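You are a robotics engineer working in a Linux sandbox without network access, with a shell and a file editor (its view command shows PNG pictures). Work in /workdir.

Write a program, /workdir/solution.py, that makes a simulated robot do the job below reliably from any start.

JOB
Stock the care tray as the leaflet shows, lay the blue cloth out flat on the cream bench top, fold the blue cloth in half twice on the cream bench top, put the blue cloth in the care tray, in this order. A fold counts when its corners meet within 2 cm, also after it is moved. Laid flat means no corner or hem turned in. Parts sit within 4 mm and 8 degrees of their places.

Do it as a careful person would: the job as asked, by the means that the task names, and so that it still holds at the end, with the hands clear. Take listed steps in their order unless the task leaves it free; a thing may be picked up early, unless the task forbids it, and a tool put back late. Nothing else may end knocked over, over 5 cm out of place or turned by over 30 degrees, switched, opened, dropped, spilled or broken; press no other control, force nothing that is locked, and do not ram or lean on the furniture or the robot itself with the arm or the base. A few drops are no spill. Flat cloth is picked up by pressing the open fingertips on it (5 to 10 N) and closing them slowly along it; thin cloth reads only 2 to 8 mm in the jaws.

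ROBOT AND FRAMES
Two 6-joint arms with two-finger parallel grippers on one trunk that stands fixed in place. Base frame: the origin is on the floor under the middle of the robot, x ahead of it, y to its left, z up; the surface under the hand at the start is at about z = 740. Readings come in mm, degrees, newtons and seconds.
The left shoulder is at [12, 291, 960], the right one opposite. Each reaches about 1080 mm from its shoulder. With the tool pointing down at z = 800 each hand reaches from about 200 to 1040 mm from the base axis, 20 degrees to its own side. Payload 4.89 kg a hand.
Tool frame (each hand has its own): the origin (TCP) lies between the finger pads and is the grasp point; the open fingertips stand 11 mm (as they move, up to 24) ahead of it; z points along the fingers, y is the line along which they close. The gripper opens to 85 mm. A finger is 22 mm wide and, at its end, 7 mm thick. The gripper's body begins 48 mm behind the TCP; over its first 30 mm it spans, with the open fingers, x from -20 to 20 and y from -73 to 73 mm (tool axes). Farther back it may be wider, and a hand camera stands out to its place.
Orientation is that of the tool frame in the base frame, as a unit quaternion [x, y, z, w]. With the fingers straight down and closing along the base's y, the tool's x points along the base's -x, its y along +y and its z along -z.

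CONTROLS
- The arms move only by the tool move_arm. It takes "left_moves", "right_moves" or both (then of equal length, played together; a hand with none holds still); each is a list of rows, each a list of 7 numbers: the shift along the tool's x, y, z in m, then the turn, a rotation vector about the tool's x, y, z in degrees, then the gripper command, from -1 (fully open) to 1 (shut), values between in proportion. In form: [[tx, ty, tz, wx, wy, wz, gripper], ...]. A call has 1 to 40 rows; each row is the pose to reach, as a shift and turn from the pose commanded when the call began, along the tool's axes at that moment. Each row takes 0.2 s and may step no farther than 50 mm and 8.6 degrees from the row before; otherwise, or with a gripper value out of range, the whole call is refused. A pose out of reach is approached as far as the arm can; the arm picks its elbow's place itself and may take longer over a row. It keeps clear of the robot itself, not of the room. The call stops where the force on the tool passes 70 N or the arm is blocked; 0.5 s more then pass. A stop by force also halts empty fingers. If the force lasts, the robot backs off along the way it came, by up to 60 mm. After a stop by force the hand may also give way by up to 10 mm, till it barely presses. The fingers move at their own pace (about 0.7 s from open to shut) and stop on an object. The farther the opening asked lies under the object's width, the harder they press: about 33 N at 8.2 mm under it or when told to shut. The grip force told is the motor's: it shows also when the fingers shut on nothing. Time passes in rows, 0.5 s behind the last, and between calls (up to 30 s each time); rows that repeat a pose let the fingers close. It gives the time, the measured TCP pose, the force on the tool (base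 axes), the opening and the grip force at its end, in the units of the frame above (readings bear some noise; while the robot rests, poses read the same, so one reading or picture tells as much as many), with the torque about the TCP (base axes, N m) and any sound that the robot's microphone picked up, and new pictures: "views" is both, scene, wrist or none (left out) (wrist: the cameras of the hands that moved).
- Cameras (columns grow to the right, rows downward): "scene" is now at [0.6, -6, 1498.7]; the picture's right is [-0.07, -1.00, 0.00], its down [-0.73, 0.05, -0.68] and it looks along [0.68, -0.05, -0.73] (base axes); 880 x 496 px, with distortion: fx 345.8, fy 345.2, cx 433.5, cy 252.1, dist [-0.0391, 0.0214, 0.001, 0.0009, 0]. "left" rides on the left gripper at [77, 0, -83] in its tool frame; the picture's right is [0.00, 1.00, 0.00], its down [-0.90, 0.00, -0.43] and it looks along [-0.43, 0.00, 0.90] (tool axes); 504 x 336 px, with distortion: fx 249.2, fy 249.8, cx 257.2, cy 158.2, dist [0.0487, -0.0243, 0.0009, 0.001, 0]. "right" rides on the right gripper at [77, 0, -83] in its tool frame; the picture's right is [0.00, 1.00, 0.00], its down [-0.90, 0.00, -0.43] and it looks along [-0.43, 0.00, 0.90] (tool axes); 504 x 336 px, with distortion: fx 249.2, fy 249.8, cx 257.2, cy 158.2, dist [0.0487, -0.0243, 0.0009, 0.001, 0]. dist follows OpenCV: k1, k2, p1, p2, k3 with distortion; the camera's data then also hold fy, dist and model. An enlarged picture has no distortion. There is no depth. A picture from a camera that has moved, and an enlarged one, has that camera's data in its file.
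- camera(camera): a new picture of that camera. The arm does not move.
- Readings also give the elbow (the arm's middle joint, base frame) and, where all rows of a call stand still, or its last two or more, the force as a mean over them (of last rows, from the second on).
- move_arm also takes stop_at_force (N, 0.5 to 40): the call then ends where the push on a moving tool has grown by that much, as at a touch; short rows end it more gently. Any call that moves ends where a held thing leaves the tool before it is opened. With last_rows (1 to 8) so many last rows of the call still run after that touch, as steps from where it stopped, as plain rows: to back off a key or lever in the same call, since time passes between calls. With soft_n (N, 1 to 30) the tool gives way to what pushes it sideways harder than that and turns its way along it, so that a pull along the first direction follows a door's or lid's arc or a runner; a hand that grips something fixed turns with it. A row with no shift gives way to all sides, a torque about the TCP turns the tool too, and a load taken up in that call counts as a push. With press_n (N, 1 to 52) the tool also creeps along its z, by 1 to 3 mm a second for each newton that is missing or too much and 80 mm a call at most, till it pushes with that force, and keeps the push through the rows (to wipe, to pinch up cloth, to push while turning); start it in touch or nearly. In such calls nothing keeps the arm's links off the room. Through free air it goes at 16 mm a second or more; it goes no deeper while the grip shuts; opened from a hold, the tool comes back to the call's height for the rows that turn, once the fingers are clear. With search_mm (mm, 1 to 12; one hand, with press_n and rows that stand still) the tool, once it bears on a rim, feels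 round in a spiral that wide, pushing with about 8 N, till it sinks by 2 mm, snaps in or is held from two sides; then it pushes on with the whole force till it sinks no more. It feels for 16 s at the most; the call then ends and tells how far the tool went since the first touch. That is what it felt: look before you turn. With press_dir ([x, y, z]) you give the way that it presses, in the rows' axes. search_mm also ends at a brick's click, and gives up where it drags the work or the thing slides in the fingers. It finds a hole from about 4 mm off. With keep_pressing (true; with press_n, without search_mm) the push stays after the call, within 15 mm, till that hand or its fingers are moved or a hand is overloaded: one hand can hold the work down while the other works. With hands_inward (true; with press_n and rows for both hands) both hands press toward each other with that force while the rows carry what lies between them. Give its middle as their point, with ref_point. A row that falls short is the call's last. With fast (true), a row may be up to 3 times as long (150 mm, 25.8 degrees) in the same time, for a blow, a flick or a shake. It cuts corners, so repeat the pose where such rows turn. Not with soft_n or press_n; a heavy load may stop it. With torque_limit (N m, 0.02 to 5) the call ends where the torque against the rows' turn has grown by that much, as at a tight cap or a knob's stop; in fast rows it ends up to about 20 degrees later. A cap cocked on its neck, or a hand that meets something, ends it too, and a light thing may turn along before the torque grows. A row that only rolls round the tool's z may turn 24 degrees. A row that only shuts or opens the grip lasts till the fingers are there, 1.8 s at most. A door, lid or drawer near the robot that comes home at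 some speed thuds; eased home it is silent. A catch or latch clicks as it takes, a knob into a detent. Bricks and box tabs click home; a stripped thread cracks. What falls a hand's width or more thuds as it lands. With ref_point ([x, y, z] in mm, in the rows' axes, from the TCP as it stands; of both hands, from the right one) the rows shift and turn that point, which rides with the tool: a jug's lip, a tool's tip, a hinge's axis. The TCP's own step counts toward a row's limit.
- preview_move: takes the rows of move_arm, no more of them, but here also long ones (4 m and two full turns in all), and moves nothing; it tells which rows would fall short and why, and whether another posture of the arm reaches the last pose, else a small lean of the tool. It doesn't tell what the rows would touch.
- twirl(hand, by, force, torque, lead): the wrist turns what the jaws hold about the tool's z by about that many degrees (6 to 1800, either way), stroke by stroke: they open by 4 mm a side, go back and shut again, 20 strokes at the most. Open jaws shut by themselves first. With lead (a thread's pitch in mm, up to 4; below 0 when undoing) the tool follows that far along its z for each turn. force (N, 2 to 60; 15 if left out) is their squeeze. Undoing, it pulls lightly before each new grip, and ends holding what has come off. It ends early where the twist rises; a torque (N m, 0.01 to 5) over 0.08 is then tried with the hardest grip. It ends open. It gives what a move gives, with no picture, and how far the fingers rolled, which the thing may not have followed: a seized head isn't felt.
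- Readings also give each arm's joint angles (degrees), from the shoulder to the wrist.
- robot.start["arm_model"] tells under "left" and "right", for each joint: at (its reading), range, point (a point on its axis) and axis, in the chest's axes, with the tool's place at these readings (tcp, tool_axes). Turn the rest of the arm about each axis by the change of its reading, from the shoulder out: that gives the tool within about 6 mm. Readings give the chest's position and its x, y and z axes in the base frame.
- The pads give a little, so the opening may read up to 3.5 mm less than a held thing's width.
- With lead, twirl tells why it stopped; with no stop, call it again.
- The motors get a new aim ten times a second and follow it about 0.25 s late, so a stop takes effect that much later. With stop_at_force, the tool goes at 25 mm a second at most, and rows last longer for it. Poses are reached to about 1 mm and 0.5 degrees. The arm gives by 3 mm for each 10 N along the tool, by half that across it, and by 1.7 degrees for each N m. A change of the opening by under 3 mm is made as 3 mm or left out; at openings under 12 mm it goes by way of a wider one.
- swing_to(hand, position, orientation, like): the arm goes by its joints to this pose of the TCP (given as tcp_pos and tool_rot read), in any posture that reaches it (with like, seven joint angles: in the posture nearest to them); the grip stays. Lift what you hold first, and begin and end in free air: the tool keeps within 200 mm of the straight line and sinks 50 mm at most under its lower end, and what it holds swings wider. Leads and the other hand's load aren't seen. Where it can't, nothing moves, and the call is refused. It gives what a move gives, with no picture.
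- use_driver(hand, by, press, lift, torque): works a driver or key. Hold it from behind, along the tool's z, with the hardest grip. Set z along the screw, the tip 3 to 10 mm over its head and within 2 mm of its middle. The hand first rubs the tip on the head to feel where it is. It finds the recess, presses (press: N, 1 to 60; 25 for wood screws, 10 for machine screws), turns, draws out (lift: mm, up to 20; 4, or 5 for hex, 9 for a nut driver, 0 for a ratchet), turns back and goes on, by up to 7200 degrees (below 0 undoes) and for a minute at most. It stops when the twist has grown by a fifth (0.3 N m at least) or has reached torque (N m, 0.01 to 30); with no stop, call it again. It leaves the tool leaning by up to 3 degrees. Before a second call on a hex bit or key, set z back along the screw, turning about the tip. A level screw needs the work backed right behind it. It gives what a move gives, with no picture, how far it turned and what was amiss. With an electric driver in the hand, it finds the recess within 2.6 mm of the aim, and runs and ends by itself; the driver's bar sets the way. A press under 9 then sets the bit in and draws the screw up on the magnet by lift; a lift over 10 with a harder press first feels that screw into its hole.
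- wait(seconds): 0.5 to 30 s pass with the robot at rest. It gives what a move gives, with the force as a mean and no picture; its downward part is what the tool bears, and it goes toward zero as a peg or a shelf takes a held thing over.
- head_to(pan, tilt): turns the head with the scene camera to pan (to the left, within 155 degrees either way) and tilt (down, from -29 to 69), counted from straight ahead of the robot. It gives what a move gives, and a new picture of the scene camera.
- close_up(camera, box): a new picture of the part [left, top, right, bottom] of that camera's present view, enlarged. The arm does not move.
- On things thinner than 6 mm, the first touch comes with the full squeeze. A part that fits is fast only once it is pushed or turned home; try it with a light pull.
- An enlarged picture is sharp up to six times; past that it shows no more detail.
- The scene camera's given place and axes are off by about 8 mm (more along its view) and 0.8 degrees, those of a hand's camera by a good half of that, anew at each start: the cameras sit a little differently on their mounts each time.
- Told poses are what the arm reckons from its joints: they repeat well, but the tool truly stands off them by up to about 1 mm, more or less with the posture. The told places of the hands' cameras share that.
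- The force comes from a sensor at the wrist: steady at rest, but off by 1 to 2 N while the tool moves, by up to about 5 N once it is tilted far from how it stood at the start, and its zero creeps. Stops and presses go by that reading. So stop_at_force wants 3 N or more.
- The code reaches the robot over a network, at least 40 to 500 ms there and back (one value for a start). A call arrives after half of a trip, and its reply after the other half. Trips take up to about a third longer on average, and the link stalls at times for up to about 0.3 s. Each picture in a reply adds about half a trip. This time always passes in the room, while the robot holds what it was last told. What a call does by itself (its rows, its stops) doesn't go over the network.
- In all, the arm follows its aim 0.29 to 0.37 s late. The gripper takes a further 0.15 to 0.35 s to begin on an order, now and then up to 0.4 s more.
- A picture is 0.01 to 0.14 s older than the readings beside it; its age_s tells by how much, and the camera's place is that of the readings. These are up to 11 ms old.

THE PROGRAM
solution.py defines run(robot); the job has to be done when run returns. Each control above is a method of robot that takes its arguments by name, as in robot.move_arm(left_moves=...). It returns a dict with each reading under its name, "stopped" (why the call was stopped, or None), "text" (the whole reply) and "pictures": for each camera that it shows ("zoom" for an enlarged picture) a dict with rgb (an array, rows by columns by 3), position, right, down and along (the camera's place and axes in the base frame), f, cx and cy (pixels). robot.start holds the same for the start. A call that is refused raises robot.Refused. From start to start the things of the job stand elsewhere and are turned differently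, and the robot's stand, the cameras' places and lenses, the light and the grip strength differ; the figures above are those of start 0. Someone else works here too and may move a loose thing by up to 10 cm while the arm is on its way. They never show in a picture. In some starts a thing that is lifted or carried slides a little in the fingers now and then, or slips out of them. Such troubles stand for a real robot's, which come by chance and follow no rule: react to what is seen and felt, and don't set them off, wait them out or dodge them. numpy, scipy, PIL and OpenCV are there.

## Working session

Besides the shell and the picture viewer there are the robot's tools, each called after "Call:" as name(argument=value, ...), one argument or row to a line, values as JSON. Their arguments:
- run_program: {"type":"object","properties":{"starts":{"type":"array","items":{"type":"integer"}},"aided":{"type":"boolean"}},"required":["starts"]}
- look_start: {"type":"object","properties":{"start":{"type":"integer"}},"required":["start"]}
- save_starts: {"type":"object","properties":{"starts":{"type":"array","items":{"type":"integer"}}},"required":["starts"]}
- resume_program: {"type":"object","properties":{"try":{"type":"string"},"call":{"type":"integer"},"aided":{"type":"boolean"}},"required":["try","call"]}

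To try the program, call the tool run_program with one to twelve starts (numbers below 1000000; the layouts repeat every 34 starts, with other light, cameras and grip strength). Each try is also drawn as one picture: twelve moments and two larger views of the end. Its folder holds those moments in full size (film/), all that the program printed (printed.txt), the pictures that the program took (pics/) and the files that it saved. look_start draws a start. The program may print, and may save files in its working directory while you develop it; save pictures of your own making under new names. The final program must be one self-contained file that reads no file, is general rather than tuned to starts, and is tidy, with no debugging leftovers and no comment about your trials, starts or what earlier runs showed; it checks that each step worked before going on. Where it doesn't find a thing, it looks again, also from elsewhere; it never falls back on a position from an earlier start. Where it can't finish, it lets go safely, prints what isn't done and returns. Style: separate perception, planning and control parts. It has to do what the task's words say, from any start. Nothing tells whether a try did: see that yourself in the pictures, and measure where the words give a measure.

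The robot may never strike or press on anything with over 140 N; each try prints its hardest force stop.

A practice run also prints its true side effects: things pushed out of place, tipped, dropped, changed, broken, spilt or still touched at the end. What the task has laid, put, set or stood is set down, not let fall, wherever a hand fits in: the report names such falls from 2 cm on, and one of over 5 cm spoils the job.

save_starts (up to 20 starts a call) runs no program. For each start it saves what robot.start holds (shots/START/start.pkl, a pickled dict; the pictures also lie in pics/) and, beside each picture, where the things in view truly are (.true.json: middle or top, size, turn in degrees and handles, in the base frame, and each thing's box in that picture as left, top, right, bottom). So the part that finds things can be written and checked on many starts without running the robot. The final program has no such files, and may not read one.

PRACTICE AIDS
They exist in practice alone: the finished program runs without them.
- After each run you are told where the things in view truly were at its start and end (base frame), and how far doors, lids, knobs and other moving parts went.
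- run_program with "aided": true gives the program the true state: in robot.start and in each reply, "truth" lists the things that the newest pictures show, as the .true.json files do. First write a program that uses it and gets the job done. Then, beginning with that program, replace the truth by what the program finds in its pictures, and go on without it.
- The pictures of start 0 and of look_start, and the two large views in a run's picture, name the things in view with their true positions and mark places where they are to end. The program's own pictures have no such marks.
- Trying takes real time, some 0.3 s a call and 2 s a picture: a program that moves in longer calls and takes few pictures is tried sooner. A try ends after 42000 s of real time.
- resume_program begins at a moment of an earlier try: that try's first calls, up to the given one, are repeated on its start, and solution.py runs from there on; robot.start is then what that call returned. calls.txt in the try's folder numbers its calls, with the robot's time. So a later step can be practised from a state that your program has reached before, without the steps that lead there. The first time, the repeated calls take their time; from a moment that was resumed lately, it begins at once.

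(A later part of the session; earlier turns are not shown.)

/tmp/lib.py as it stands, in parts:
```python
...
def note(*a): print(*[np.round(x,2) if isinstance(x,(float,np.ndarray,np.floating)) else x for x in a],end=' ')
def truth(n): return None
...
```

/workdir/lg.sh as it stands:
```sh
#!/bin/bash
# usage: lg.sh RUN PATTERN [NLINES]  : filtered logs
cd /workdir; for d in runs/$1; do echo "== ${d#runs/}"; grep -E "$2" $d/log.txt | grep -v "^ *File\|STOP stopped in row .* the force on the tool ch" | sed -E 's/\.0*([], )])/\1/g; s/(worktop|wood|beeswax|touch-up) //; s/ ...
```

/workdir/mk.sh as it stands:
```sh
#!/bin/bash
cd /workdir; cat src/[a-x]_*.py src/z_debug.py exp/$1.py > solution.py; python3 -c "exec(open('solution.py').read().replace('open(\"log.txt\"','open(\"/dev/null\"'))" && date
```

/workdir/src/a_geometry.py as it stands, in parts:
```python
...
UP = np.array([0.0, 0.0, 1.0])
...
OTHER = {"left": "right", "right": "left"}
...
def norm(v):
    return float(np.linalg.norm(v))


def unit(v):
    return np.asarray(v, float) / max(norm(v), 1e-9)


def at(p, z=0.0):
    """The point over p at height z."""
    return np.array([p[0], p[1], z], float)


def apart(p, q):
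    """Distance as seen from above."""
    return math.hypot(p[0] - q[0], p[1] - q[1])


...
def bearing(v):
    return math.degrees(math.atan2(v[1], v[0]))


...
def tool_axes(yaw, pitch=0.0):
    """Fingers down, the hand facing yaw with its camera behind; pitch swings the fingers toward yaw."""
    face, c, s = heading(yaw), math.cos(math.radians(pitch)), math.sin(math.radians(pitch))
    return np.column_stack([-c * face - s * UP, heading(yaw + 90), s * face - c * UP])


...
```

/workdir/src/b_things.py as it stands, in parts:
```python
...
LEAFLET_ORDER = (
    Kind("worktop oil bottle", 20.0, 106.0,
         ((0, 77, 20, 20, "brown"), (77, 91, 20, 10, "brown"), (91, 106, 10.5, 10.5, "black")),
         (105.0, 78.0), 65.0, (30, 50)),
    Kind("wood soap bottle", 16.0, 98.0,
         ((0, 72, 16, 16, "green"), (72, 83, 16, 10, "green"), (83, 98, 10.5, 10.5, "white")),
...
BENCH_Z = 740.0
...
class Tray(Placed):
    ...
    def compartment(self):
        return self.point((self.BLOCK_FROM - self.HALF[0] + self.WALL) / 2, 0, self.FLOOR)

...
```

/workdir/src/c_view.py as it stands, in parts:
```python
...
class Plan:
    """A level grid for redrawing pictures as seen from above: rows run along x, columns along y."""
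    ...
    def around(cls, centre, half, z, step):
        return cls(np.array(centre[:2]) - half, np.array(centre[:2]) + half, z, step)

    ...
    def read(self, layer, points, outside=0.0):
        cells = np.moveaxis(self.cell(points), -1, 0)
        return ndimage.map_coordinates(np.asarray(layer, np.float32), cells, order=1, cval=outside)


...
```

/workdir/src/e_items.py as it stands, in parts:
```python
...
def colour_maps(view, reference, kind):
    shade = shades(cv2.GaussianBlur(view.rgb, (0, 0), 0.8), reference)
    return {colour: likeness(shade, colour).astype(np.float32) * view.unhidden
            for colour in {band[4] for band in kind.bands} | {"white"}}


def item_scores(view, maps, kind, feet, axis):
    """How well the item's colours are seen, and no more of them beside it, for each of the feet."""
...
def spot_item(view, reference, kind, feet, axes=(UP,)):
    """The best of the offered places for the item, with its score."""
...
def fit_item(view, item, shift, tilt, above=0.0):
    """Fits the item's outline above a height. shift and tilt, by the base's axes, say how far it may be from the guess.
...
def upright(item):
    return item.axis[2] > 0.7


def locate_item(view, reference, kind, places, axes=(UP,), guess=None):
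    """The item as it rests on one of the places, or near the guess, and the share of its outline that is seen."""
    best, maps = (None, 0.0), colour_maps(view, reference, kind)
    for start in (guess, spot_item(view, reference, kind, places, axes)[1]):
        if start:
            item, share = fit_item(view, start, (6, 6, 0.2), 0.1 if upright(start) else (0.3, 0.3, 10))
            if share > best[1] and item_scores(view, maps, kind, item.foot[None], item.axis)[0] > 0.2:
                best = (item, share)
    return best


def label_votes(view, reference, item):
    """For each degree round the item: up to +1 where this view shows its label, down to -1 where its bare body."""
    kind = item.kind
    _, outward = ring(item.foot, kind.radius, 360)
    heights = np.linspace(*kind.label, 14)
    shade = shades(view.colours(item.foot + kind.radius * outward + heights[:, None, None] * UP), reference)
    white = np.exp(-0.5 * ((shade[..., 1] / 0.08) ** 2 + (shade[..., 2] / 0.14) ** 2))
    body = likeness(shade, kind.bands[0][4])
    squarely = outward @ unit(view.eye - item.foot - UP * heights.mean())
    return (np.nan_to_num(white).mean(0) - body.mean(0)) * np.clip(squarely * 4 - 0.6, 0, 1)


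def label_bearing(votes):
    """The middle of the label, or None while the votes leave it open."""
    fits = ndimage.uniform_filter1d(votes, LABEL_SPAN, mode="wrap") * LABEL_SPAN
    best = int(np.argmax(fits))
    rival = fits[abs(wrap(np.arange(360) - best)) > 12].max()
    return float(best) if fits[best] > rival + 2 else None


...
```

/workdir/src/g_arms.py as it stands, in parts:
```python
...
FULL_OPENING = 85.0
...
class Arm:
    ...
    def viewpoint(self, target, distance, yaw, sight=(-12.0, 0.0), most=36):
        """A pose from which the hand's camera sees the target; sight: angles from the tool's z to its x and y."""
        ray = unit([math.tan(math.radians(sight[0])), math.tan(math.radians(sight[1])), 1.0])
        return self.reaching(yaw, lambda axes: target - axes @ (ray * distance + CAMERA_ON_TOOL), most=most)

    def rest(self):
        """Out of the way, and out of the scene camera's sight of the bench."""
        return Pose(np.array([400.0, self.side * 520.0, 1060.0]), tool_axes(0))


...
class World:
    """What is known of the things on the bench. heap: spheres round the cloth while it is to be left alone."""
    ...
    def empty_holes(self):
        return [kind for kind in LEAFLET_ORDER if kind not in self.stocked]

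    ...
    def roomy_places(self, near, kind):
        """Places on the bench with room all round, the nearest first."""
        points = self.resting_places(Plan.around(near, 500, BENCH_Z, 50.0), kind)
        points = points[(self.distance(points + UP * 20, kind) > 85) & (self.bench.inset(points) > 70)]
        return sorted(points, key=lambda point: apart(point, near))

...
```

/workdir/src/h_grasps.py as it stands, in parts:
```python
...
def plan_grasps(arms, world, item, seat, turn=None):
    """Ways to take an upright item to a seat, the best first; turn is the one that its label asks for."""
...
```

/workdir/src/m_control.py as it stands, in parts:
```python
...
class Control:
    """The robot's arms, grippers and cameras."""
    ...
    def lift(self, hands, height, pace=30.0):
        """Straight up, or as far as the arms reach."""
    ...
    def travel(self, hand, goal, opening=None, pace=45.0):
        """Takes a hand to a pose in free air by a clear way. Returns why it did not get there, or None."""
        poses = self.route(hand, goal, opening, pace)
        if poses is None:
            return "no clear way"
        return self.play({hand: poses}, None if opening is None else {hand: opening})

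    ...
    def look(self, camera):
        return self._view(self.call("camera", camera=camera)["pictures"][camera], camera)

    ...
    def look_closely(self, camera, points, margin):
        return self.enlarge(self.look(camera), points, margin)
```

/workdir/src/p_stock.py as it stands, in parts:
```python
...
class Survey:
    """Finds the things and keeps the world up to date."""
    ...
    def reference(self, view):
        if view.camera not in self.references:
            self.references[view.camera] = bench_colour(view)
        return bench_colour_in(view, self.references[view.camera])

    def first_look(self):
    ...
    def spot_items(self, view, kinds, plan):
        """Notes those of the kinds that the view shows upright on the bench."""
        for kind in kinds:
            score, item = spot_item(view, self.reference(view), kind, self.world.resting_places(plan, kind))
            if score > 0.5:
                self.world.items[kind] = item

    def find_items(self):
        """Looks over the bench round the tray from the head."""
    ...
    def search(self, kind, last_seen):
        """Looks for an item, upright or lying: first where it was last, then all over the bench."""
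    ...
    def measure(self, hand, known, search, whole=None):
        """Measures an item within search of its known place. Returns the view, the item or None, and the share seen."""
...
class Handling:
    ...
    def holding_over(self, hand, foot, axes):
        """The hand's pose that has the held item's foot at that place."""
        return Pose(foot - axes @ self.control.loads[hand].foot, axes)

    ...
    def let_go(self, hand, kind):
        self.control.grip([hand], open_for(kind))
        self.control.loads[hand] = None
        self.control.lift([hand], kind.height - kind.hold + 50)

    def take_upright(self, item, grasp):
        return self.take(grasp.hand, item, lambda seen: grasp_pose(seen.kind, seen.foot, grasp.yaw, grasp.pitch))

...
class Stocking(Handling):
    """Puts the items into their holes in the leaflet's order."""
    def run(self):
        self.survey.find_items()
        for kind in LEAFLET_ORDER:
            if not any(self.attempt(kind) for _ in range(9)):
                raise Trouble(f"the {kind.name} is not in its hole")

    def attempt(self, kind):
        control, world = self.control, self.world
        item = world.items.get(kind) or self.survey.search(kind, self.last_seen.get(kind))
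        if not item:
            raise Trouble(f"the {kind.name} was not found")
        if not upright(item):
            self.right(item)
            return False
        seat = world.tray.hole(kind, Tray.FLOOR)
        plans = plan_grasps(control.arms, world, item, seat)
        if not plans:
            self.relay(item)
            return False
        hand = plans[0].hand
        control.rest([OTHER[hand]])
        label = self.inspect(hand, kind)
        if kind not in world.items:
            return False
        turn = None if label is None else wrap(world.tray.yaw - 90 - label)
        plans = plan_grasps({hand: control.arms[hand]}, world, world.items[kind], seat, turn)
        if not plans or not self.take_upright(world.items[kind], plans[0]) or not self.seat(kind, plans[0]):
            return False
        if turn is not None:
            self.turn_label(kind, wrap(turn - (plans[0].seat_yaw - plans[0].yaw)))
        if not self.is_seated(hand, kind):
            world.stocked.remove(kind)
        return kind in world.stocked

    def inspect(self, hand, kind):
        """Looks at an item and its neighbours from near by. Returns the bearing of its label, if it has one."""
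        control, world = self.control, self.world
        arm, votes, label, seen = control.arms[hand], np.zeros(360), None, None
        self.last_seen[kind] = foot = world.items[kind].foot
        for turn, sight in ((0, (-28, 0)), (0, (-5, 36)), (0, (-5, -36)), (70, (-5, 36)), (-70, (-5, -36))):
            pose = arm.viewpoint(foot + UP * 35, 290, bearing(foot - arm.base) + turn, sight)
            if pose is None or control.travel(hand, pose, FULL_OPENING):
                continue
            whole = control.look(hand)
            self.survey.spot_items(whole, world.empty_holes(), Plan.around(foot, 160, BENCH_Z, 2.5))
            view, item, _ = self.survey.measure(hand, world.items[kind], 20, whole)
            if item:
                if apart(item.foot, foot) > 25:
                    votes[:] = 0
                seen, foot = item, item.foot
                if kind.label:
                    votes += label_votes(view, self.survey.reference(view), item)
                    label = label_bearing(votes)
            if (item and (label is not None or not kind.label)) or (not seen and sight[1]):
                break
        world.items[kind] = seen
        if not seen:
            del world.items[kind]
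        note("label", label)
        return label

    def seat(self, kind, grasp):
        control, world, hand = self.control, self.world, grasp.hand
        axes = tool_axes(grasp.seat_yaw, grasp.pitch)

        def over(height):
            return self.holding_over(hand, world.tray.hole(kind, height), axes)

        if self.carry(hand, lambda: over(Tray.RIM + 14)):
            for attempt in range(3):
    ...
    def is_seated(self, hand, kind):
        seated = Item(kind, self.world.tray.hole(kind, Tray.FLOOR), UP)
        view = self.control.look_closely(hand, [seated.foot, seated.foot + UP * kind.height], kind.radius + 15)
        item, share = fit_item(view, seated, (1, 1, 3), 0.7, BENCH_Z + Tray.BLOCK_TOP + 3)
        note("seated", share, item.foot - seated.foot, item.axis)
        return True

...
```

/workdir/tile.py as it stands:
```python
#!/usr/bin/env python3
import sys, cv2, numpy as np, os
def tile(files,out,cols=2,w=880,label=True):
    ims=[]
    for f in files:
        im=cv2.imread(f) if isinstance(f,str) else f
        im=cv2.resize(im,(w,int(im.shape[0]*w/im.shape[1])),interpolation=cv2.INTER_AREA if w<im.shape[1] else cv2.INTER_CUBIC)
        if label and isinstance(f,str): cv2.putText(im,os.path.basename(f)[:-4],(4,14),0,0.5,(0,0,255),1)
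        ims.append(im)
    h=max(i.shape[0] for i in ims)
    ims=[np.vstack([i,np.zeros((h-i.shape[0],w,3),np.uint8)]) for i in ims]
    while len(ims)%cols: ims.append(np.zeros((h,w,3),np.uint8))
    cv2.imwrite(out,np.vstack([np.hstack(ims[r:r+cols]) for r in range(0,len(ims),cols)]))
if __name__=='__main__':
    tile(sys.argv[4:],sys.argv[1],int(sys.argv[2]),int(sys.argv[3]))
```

View /workdir/v/a.png

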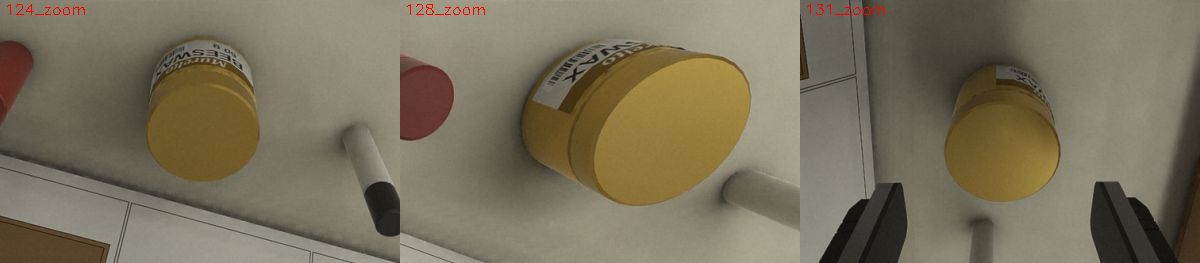

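```bash
cd /workdir; python3 - <<'E'
s=open('src/e_items.py').read()
a=s.index('    best, maps = (None, 0.0)'); b=s.index('def label_votes(')
s=s[:a]+'''    best, maps = (None, 0.0), colour_maps(view, reference, kind)
    for start in filter(None, (guess, spot_item(view, reference, kind, places, axes)[1])):
        sight = unit(at(start.foot - view.eye)) if upright(start) else start.axis
        for shift in (0, -6, 6, -12, 12):
            item, share = fit_item(view, start._replace(foot=start.foot + shift * sight), (6, 6, 0.2),
                                   0.1 if upright(start) else (0.3, 0.3, 10))
            if share > best[1] and item_scores(view, maps, kind, item.foot[None], item.axis)[0] > 0.2:
                best = (item, share)
    return best


'''+s[b:]
open('src/e_items.py','w').write(s)
s=open('src/p_stock.py').read()
a=s.index("        arm, votes, label, seen ="); b=s.index('    def seat(self')
s=s[:a]+'''        arm, sightings, label = control.arms[hand], [], None
        self.last_seen[kind] = foot = world.items[kind].foot
        for turn, sight in ((0, (-28, 0)), (0, (-5, 36)), (0, (-5, -36)), (70, (-5, 36)), (-70, (-5, -36))):
            pose = arm.viewpoint(foot + UP * 35, 290, bearing(foot - arm.base) + turn, sight)
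            if pose is None or control.travel(hand, pose, FULL_OPENING):
                continue
            whole = control.look(hand)
            self.survey.spot_items(whole, world.empty_holes(), Plan.around(foot, 160, BENCH_Z, 2.5))
            view, item, share = self.survey.measure(hand, world.items[kind], 20, whole)
            if item:
                sightings = [each for each in sightings if apart(each[1].foot, item.foot) < 15] + [(share, item, view)]
                item = world.items[kind] = max(sightings, key=lambda each: each[0])[1]
                foot = item.foot
                if kind.label:
                    label = label_bearing(sum(label_votes(view, self.survey.reference(view), item)
                                              for _, _, view in sightings))
            if (item and (label is not None or not kind.label)) or (not sightings and sight[1]):
                break
        if not sightings:
            del world.items[kind]
        note("label", label, truth(kind.name) and (truth(kind.name)["yaw"] - 90) % 360)
        return label

'''+s[b:]
s=s.replace('''        self.survey.find_items()
        for kind in LEAFLET_ORDER:
''','''        self.survey.find_items()
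        for kind in self.world.empty_holes():
            if kind not in self.world.items:
                self.survey.search(kind, None)
        for kind in self.world.empty_holes():
''')
s=s.replace('''        note("seated", share, item.foot - seated.foot, item.axis)
        return True''','''        good = share > 0.55 and norm(item.foot - seated.foot) < 5.5
        if not good or share < 0.75: note("seated", share, item.foot - seated.foot, item.axis)
        return good''')
s=s.replace('''            world.stocked.remove(kind)
''','''            world.stocked.remove(kind)
            self.last_seen[kind] = seat
''')
open('src/p_stock.py','w').write(s)
E
cat > exp/r2.py <<'E'
def run(robot):
    world = World(); control = Control(robot, world); survey = Survey(control)
    try:
        survey.first_look()
        pickle.dump((control.mounts, survey.references), open("cal.pkl", "wb"))
        survey.find_items(); st = Stocking(control, survey)
        n = int(abs(world.tray.centre[1])) % 2
        for kind in (LEAFLET_ORDER[0::2] if n else LEAFLET_ORDER[1::2]):
            item = world.items.get(kind) or survey.search(kind, None)
            plans = plan_grasps(control.arms, world, item, item.foot); g = plans[0]; hand = g.hand
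            control.rest([OTHER[hand]]); st.inspect(hand, kind)
            if st.take_upright(world.items[kind], g):
                places = world.roomy_places(item.foot, kind); rng = np.random.default_rng(int(item.foot[0]))
                place = places[rng.integers(min(6, len(places)))] if kind.radius != 10.5 else world.tray.compartment()
                axes = tool_axes(g.yaw + rng.uniform(-60, 60), 50)
                control.lift([hand], 60)
                note("drop", kind.name, control.travel(hand, st.holding_over(hand, place + UP * (kind.radius + 12), axes)))
                st.last_seen[kind] = place; st.let_go(hand, kind)
        note("KNOCKED")
        for kind in LEAFLET_ORDER:
            if kind not in world.items: survey.search(kind, st.last_seen.get(kind))
        for kind in LEAFLET_ORDER:
            note("DONE", kind.name, any(st.attempt(kind) for _ in range(9)))
        control.rest(); control.look_closely("scene", world.tray.centre, 200)
    except Exception:
        note(traceback.format_exc())
E
./mk.sh r2
```

```text
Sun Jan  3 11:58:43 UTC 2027
```

Call:
run_program(
  starts=[1,2,9,10],
  aided=true,
)

```text
start 1: the program ran to its end; ended at 392 s after 350 calls; force stops 0; side effects: none; picture: runs/017_start1/film.png
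truly, at the start (base frame, mm): care tray middle [660.0, -220.0, 760.0], turned -90.0 degrees; worktop oil bottle middle [703.0, -525.0, 793.0], turned -90.0 degrees; wood soap bottle middle [539.0, -427.0, 789.0], turned -2.0 degrees; beeswax jar middle [886.0, -215.0, 766.0], turned -69.0 degrees; touch-up stick middle [895.0, -307.0, 775.0], turned -139.0 degrees; touch-up pen middle [897.0, -132.0, 776.0], turned -73.0 degrees; blue cloth middle [661.0, 143.0, 757.0], its own corners [[657.0, 269.0, 741.0], [666.0, 164.0, 740.0], [752.0, 32.0, 741.0], [601.0, 159.0, 741.0]], 26% lying open; cream bench top top [880.0, -50.0, 740.0], turned -90.0 degrees; care tray top [660.0, -174.0, 746.0], turned -90.0 degrees
truly, at the end (base frame, mm): care tray middle [660.0, -220.0, 760.0], turned -90.0 degrees; worktop oil bottle middle [738.0, -325.0, 799.0], turned -96.0 degrees; wood soap bottle middle [686.0, -324.0, 795.0], turned -91.0 degrees; beeswax jar middle [629.0, -324.0, 772.0], turned -91.0 degrees; touch-up stick middle [573.0, -299.0, 781.0], turned -169.0 degrees; touch-up pen middle [573.0, -350.0, 782.0], turned -26.0 degrees; blue cloth middle [661.0, 143.0, 757.0], its own corners [[657.0, 269.0, 741.0], [666.0, 164.0, 740.0], [752.0, 32.0, 741.0], [601.0, 159.0, 741.0]], 26% lying open; cream bench top top [880.0, -50.0, 740.0], turned -90.0 degrees; care tray top [660.0, -174.0, 746.0], turned -90.0 degrees

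start 2: the program ran to its end; ended at 312 s after 282 calls; force stops 0; side effects: none; picture: runs/017_start2/film.png
truly, at the start (base frame, mm): care tray middle [654.0, -105.0, 760.0], turned -93.0 degrees; worktop oil bottle middle [717.0, -393.0, 793.0], turned -23.0 degrees; wood soap bottle middle [629.0, -412.0, 789.0], turned -64.0 degrees; beeswax jar middle [867.0, -240.0, 766.0], turned -28.0 degrees; touch-up stick middle [845.0, 21.0, 775.0], turned -83.0 degrees; touch-up pen middle [809.0, 86.0, 776.0], turned -92.0 degrees; blue cloth middle [702.0, 305.0, 757.0], its own corners [[629.0, 402.0, 741.0], [664.0, 311.0, 743.0], [813.0, 267.0, 741.0], [689.0, 310.0, 780.0]], 19% lying open; cream bench top top [880.0, 100.0, 740.0], turned -90.0 degrees; care tray top [657.0, -59.0, 746.0], turned -93.0 degrees
truly, at the end (base frame, mm): care tray middle [654.0, -105.0, 760.0], turned -93.0 degrees; worktop oil bottle middle [728.0, -213.0, 799.0], turned -90.0 degrees; wood soap bottle middle [675.0, -210.0, 795.0], turned -94.0 degrees; beeswax jar middle [619.0, -207.0, 772.0], turned -93.0 degrees; touch-up stick middle [563.0, -179.0, 781.0], turned -165.0 degrees; touch-up pen middle [561.0, -231.0, 782.0], turned 178.0 degrees; blue cloth middle [702.0, 305.0, 757.0], its own corners [[629.0, 402.0, 741.0], [664.0, 311.0, 743.0], [813.0, 267.0, 741.0], [689.0, 310.0, 780.0]], 19% lying open; cream bench top top [880.0, 100.0, 740.0], turned -90.0 degrees; care tray top [657.0, -59.0, 746.0], turned -93.0 degrees

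start 9: the program ran to its end; ended at 367 s after 317 calls; force stops 0; side effects: none; picture: runs/017_start9/film.png
truly, at the start (base frame, mm): care tray middle [716.0, -127.0, 760.0], turned -86.0 degrees; worktop oil bottle middle [756.0, -406.0, 793.0], turned 25.0 degrees; wood soap bottle middle [544.0, -280.0, 789.0], turned -43.0 degrees; beeswax jar middle [634.0, -346.0, 766.0], turned -157.0 degrees; touch-up stick middle [893.0, -286.0, 775.0], turned -159.0 degrees; touch-up pen middle [864.0, -70.0, 776.0], turned -113.0 degrees; blue cloth middle [673.0, 205.0, 757.0], its own corners [[634.0, 320.0, 744.0], [645.0, 221.0, 742.0], [777.0, 131.0, 741.0], [610.0, 175.0, 741.0]], 23% lying open; cream bench top top [930.0, 50.0, 740.0], turned -90.0 degrees; care tray top [713.0, -81.0, 746.0], turned -86.0 degrees
truly, at the end (base frame, mm): care tray middle [716.0, -127.0, 760.0], turned -86.0 degrees; worktop oil bottle middle [801.0, -226.0, 799.0], turned -84.0 degrees; wood soap bottle middle [748.0, -230.0, 795.0], turned -87.0 degrees; beeswax jar middle [693.0, -234.0, 772.0], turned -84.0 degrees; touch-up stick middle [634.0, -212.0, 781.0], turned -67.0 degrees; touch-up pen middle [638.0, -263.0, 782.0], turned -83.0 degrees; blue cloth middle [673.0, 205.0, 757.0], its own corners [[634.0, 320.0, 744.0], [645.0, 221.0, 742.0], [777.0, 131.0, 741.0], [610.0, 175.0, 741.0]], 23% lying open; cream bench top top [930.0, 50.0, 740.0], turned -90.0 degrees; care tray top [713.0, -81.0, 746.0], turned -86.0 degrees

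start 10: the program ran to its end; ended at 103 s after 87 calls; force stops 0; side effects: none; picture: runs/017_start10/film.png
truly, at the start (base frame, mm): care tray middle [647.0, -115.0, 760.0], turned -86.0 degrees; worktop oil bottle middle [798.0, -370.0, 793.0], turned -179.0 degrees; wood soap bottle middle [849.0, -128.0, 789.0], turned 134.0 degrees; beeswax jar middle [635.0, -391.0, 766.0], turned -161.0 degrees; touch-up stick middle [869.0, -188.0, 775.0], turned -147.0 degrees; touch-up pen middle [809.0, -35.0, 776.0], turned -96.0 degrees; blue cloth middle [681.0, 215.0, 757.0], its own corners [[636.0, 325.0, 741.0], [649.0, 232.0, 746.0], [786.0, 138.0, 741.0], [610.0, 160.0, 741.0]], 25% lying open; cream bench top top [880.0, 50.0, 740.0], turned -90.0 degrees; care tray top [644.0, -70.0, 746.0], turned -86.0 degrees
truly, at the end (base frame, mm): care tray middle [647.0, -115.0, 760.0], turned -86.0 degrees; worktop oil bottle middle [720.0, -363.0, 760.0], turned -150.0 degrees; wood soap bottle middle [849.0, -128.0, 789.0], turned 134.0 degrees; beeswax jar middle [552.0, -408.0, 764.0], turned -138.0 degrees; touch-up stick middle [869.0, -188.0, 775.0], turned -147.0 degrees; touch-up pen middle [809.0, -35.0, 776.0], turned -96.0 degrees; blue cloth middle [681.0, 215.0, 757.0], its own corners [[636.0, 325.0, 741.0], [649.0, 232.0, 746.0], [786.0, 138.0, 741.0], [610.0, 160.0, 741.0]], 25% lying open; cream bench top top [880.0, 50.0, 740.0], turned -90.0 degrees; care tray top [644.0, -70.0, 746.0], turned -86.0 degrees
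```

```bash
cd /workdir; ./lg.sh '017*' 'drop|KNOCK|DONE|seated|held|LOST|spiral|Trouble:|Error|STOCKED|NOWAY|SHORT|relay|righting|SOUND' 24
```

```text
== 017_start1
73 #66 drop oil bottle None
95 #85 drop jar None
115 #101 drop pen None
118 #103 KNOCKED
134 #116 righting (right [621,-459.1,773.7] [-0,0,-1] [672,-468.2,773.7] [-0,0,-1])
162 #139 righting (right [666.8,-463.3,765.3] [0.4,-0.7,-0.6] [697.5,-522.9,810.4] [0.6,-0.1,-0.8])
221 #191 DONE oil bottle True
249 #218 DONE soap bottle True
249 #218 righting (right [911.6,-513.5,768.6] [0.3,0.7,-0.6] [921.8,-479.2,777.1] [0.6,-0,-0.8])
306 #270 DONE jar True
330 #297 DONE stick True
330 #297 righting (left [829.2,68.7,766.8] [0.7,0,-0.7] [871.9,77,801.1] [0.7,-0.3,-0.7])
352 #313  held 3 true ([0.1,-0.8,-0.1] 0 64)
386 #347 DONE pen True
== 017_start10
76 #63 drop oil bottle None
95 #79 drop jar None
KeyError: Kind(name='pen', radius=7, height=72, bands=((0, 52, 7, 7, 'white'), (52, 72, 7, 7, 'black')), hole=(131, -87), hold=62,
== 017_start2
74 #66 drop soap bottle None
96 #83 drop stick None
99 #85 KNOCKED
136 #121 DONE oil bottle True
136 #121 righting (right [778.7,-350.2,764.6] [0.5,-0.6,-0.6] [815.2,-403.7,809.8] [0.6,0,-0.8])
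196 #173 DONE soap bottle True
220 #200 DONE jar True
220 #200 righting (right [637.5,-62,771.2] [-0.8,-0,-0.6] [567.3,174.2,800.8] [0.4,0.5,-0.8])
276 #251 DONE stick True
307 #279 DONE pen True
== 017_start9
82 #66 drop soap bottle None
102 #82 drop stick None
105 #84 KNOCKED
162 #136 DONE oil bottle True
162 #136 righting (right [816.7,-546.4,764.6] [0.3,0.7,-0.6] [837.9,-482.7,809.7] [0.6,-0,-0.8])
226 #188 DONE soap bottle True
254 #215 DONE jar True
254 #215 righting (left [698.5,-101.8,771.1] [-0.5,-0.6,-0.6] [653.3,-388.5,800.7] [0.4,-0.5,-0.8])
317 #266 DONE stick True
363 #314 DONE pen True
```

```bash
cd /workdir; wc -l exp/*.py; cat exp/e4.py | cut -c1-190 | head -120
```

```text
   86 exp/base.py
   17 exp/e1.py
   24 exp/e2.py
   45 exp/e3.py
   19 exp/e4.py
   21 exp/e5.py
   15 exp/e6.py
   10 exp/e7.py
   36 exp/e8.py
  110 exp/kin.py
   12 exp/r1.py
   26 exp/r2.py
  421 total
def run(robot):
    b=Bot(robot); b.cam('scene'); b.say()
    C=corners(b); cl,cr=C[0],C[1]
    rid=ang(cl-cr); inR=rid+45; inL=rid+135
    o=15
    pinch3(b,{'left':(cl+dirv(inL)*o,inL-180),'right':(cr+dirv(inR)*o,inR-180)},w=50); b.say('pinched')
    tipzoom(b,['left','right'])
    D=np.linalg.norm((cl+dirv(inL)*o-cr-dirv(inR)*o)[:2])+3
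    u=dirv(rid); back=dirv(rid-90); endR=np.array([600,0,0.])
    def pose(s,hh,yr,yl): return {'right':(endR+back*s+UP*(740+hh),rid+yr),'left':(endR+u*D+back*s+UP*(740+hh),rid+yl)}
    def seq(ps,**k): follow(b,{h:[p[h] for p in ps] for h in('left','right')},**k)
    seq([pose(250,80,-135,-45),pose(260,250,-160,-20),pose(300,345,-180,0)],step=30,hold=4); b.say('hang')
    b.zoom('scene',(b.p('left')+b.p('right'))/2-[0,0,140],230)
    seq([pose(340,335,-180,0),pose(305,305,-185,5),pose(160,165,-205,25),pose(35,45,-225,45),pose(0,28,-225,45)],step=25); b.say('laid')
    tipzoom(b,['left','right'])
    grip(b,['left','right'],gcmd(30)); tipzoom(b,['left','right'])
    b.go(left=(b.p('left')+[0,0,60],),right=(b.p('right')+[0,0,60],)); tipzoom(b,['left','right'])
    b.go(right=([450,-300,950],down(0)),left=([520,560,950],down(0)),step=45)
    scenezoom(b,b.cloth()['centre']); b.say('released')
```

```bash
cd /workdir; cat exp/e7.py exp/e8.py | cut -c1-210; grep -n "def pinch3" -A16 exp/kin.py | cut -c1-200; ./tile.py v/a.png 5 380 $(ls runs/007_start12/pics/*zoom.png runs/008_start12/pics/*zoom.png | head -15)
```

```text
def run(robot):
    b=Bot(robot); b.cam('scene'); b.say()
    C=corners(b); hem=C.mean(0); v=unit((C[0]+C[3]-C[1]-C[2])*[1,1,0]); u=dirv(ang(v)-90)
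    pl=hem-u*15; pr=hem-u*128; D=113+2
    pinchR(b,pairposes(pr,pl,14),w=40); b.say('pinch2'); log(b.st['left_joint angles'],b.st['right_joint angles'])
    c=(pr+pl)/2; rid=ang(u)
    pairpath(b,c,rid,D,rid-90,[(0,60),(0,165)],t=14,step=25,hold=1); b.say('hang2'); log(gaps(b))
    pairpath(b,[620,200],60,D,-30,[(220,160),(210,145)],t=14); scenezoom(b,[760,110]);  b.say('hang2'); log(gaps(b))
    pairpath(b,[620,200],60,D,-30,[(150,110),(30,25),(0,4)],t=14); b.say('laid2'); tipzoom(b,['left','right'])
    release(b,['left','right'],36); follow(b,{'right':[([500,-130,900],45)],'left':[([750,400,900],-115)]},step=48); park(b); scenezoom(b,[690,160],130); b.say('fold2'); log(gaps(b))
import json
def camto(b,h,c,H,yaw,tilt=0):
    R=tilted(yaw,tilt); sight=R@unit([-0.2,0,0.98])
    p=np.asarray(c,float)-sight*H-R@[77,0,-83]
    if margin(h,p,R)<10: return False
    follow(b,{h:[(p,R)]},step=48); return True
def run(robot):
    b=Bot(robot); out=[]
    follow(b,{'right':[([450,-480,1080],0)],'left':[([450,520,1080],0)]},step=48)
    r=b.up(robot.head_to(pan=-10,tilt=48)); T={t['name']:t for t in b.st['truth'] if 'centre' in t}
    out.append(('scene',r['pictures']['scene']))
    tr=T['care tray']; c=np.array(tr['centre']); blk=c+dirv(tr['yaw'])*100+[0,0,18]
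    out.append(('sz',b.zoom('scene',c+[60,-80,0],330)))
    for h in('right','left'):
        for yaw,tilt,H in[(0,0,260),(80,0,260),(-80,0,260),(0,-15,330),(30,15,230)]:
            if camto(b,h,blk,H,yaw,tilt):
                out.append((f'tray {h} full',b.cam(h),b.p(h),b.R(h))); out.append((f'tray {h} zoom',b.zoom(h,blk,125),b.p(h),b.R(h)))
        if h=='right':
            for n in['worktop oil bottle','wood soap bottle','beeswax jar','touch-up stick','touch-up pen']:
                if n not in T: continue
                p=np.array(T[n]['centre'])
                for yaw,tilt,H in[(0,0,270),(0,-25,290)]:
                    if camto(b,h,p,H,ang(p-BASE[h]),tilt): out.append((n,b.zoom(h,p,70),b.p(h),b.R(h)))
        follow(b,{h:[([450,-480 if h=='right' else 520,1080],0)]},step=48)
    pickle.dump((T,out),open('data.pkl','wb'))
    rng=np.random.default_rng(int(c[0])); S=[]
    for i in range(70):
        cen=np.array([rng.uniform(550,780),rng.uniform(-150,250),rng.uniform(780,950)]); a=rng.uniform(0,150); D=rng.uniform(70,160); t=rng.uniform(0,12)
        P={'right':(cen-dirv(a)*D/2,leaned(a,a,t)),'left':(cen+dirv(a)*D/2,leaned(a+180,a+180,t))}
        tr={}
        for h,sg in(('right',-1),('left',1)):
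            p,R=P[h]; Rm=down(a/2 if h=='right' else (a-180)/2)
            tr[h]=[(p+dirv(a)*sg*200,Rm,0.0),(p+dirv(a)*sg*120,R,0.0)]+[(p+dirv(a)*sg*k,R,0.0) for k in(60,40,30,20,10,0)]
        try: r=robot.preview_move(**{h+'_moves':b.rows(h,tr[h]) for h in tr}); S.append((tr,{k:v for k,v in r.items() if k!='pictures'}))
        except Exception as e: S.append((tr,{'text':'EXC '+str(e)}))
    pickle.dump(S,open('prev.pkl','wb'))
73:def pinch3(b,pts,w=45,force=6,n=1):
74-    P={h:pinch_pose(h,p,yaw) for h,(p,yaw) in pts.items()}
75-    for h in P: b.g[h]=gcmd(w)
76-    follow(b,{h:[(P[h][0]+[0,0,50],P[h][1])] for h in P},step=45)
77-    follow(b,{h:[(P[h][0]+[0,0,-1],P[h][1])] for h in P},step=20); b.say('down')
78-    b.play({h:[(b.p(h),b.R(h),g) for g in [b.g[h]]*2+[b.g[h]+(1-b.g[h])*(i+1)/n for i in range(n-1)]+[1.0]] for h in P},press_n=force)
79-def tipzoom(b,hs):
80-    for h in hs: b.up(b.r.close_up(camera=h,box=[190,120,325,260]))
81-def leaned(yaw,toward,t):
82-    return Rot.from_rotvec(np.cross(dirv(toward),UP)*math.radians(t)).as_matrix()@down(yaw)
83-def tcp_for(tip,R,gap=0):
84-    s=np.sign(R[2,0]) if abs(R[2,0])>0.02 else 0
85-    low=24*R[:,2]-11*s*R[:,0]; mid=20*R[:,2]-4*s*R[:,0]
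86-    return np.array([tip[0]-mid[0],tip[1]-mid[1],740+gap-low[2]])
87-def scenezoom(b,c,half=230): return b.zoom('scene',[c[0],c[1],740],half)
88-def pinchR(b,P,w=40,force=6):
89-    for h in P: b.g[h]=gcmd(w)
```

View /workdir/v/a.png

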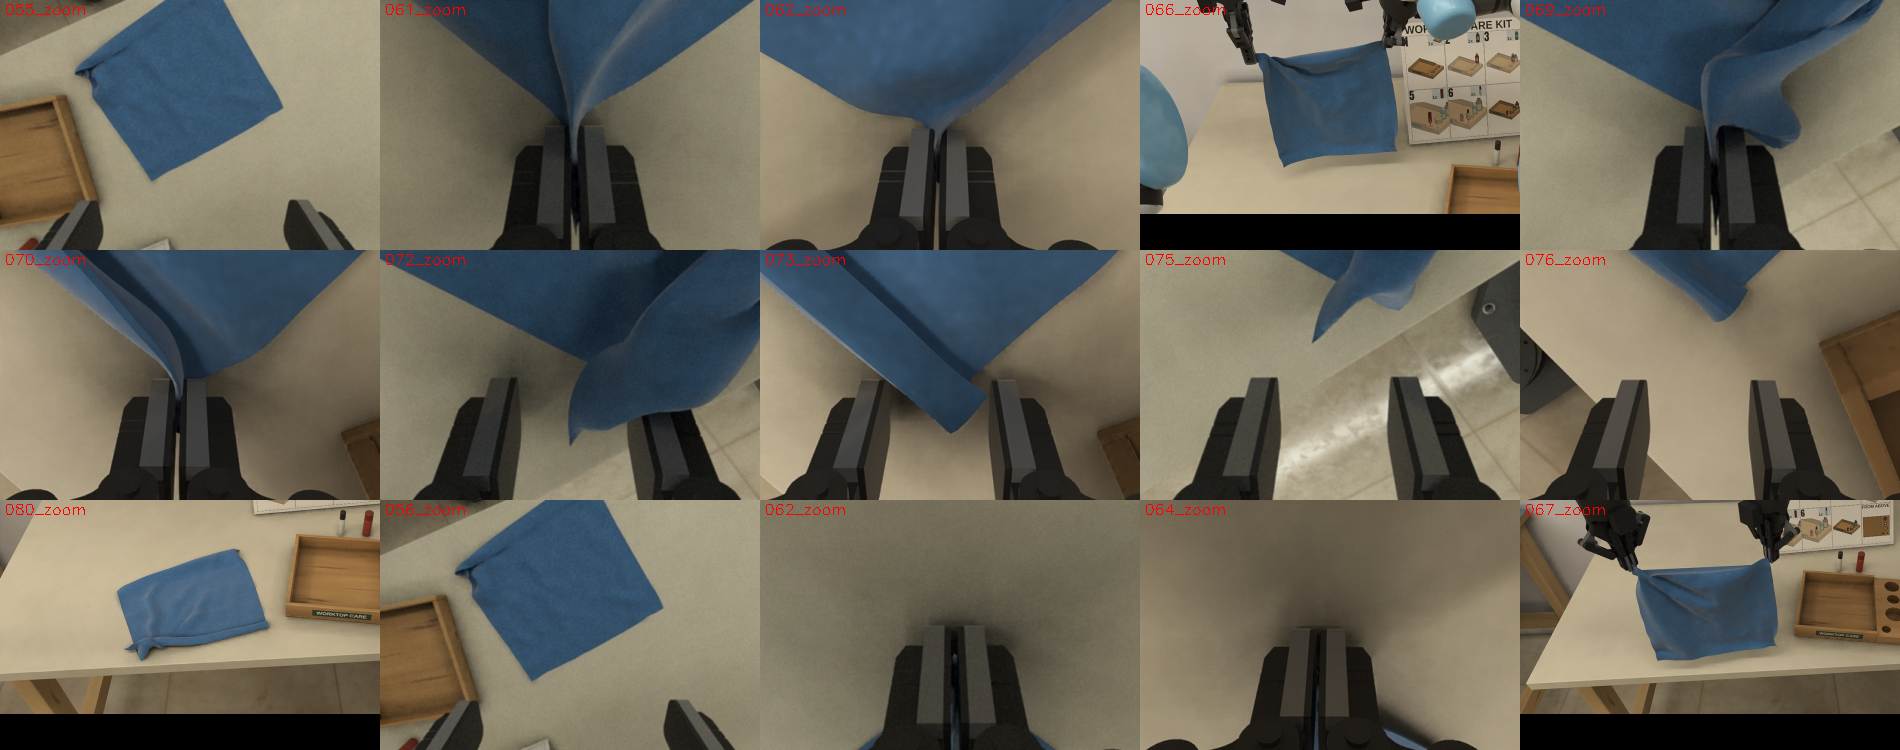

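```bash
cd /workdir; cat exp/e3.py | cut -c1-200 | tail -32; for s in 0 1 12 14 26 6; do ls runs/006_start$s/pics/*zoom.png | wc -l; done; ./tile.py v/a.png 6 320 $(for s in 0 1 12 14 26 6; do ls runs/006_start$s/pics/*zoom.png | tail -4| head -1; done; for s in 0 1 12 14 26 6; do ls runs/006_start$s/pics/*zoom.png | tail -3| head -1; done;  for s in 0 1 12 14 26 6; do ls runs/006_start$s/pics/*zoom.png | tail -2| head -1; done; for s in 0 1 12 14 26 6; do ls runs/006_start$s/pics/*zoom.png | tail -1; done)
```

```text
    log('lowest',k,hang)
    u=dirv(50); s=tip-off-u*30
    follow(b,{'left':[(s+[0,0,740+hang+10],0),(s+u*40+[0,0,740+hang-15],0),(s+u*230+[0,0,740+hang-170],0)]},step=25,hold=1); b.say('trail')
    C=corners(b); A=C[k]
    look(b,'right',A,H=250,half=110)
    d=unit((b.p('left')-A)*[1,1,0]); yr=wrapyaw(ang(d),-45)
    pinch2(b,{'right':(A+d*20,yr)},w=50); b.say('pinched A')
    b.zoom('right',A,60)
    D=hang-24-20-15
    way=lay2(b,[front+60,tl+60],100,D,260,yr-50,-50)
    first={h:[way[h][0]] for h in way}
    follow(b,{'right':[(b.p('right')+[0,0,120],yr)],'left':[(b.p('left')+[0,0,10],0)]},step=35)
    follow(b,first,step=35,hold=3); b.say('ridge')
    b.zoom('scene',(b.p('left')+b.p('right'))/2-[0,0,120],260)
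    follow(b,{h:way[h][1:] for h in way},step=25); b.say('laid')
    grip(b,['left'],gcmd(40)); b.go(left=(b.p('left')+[0,0,80],))
    look(b,'left',[front+210,tl+230]); b.say('released')
    C=corners(b); a=b.p('right')
    cand=[(k+1)%4,(k+3)%4]; j=max(cand,key=lambda i:(C[i]-a)@dirv(10))
    Dp=C[j]; e=unit((a-Dp)*[1,1,0]); e2=unit((C[(k+2)%4]-Dp)*[1,1,0]); sgn=np.sign(np.cross(e,e2)[2]); d=dirv(ang(e)+45*sgn)
    yl=wrapyaw(ang(d),-120); rid0=ang(-e)
    pinch2(b,{'left':(Dp+d*20,yl)},w=50); b.say('pinched D')
    b.zoom('left',Dp,60)
    D=L-34
    way=lay2(b,[front+60,tl+60],100,D,285,yr-50,wrapyaw(yl-rid0+100,-90)-100)
    follow(b,{h:[(b.p(h)+[0,0,200],yaw_of(b.R(h)))] for h in way},step=35)
    follow(b,{h:[way[h][0]] for h in way},step=35,hold=3); b.say('ridge')
    b.zoom('scene',(b.p('left')+b.p('right'))/2-[0,0,140],260)
    follow(b,{h:way[h][1:] for h in way},step=25); b.say('laid')
    grip(b,['left','right'],gcmd(40)); b.go(left=(b.p('left')+[0,0,80],),right=(b.p('right')+[0,0,80],))
    b.go(right=([450,-300,1000],down(0)))
    look(b,'left',[front+210,tl+210]); b.say('released')
8
8
8
8
8
8
```

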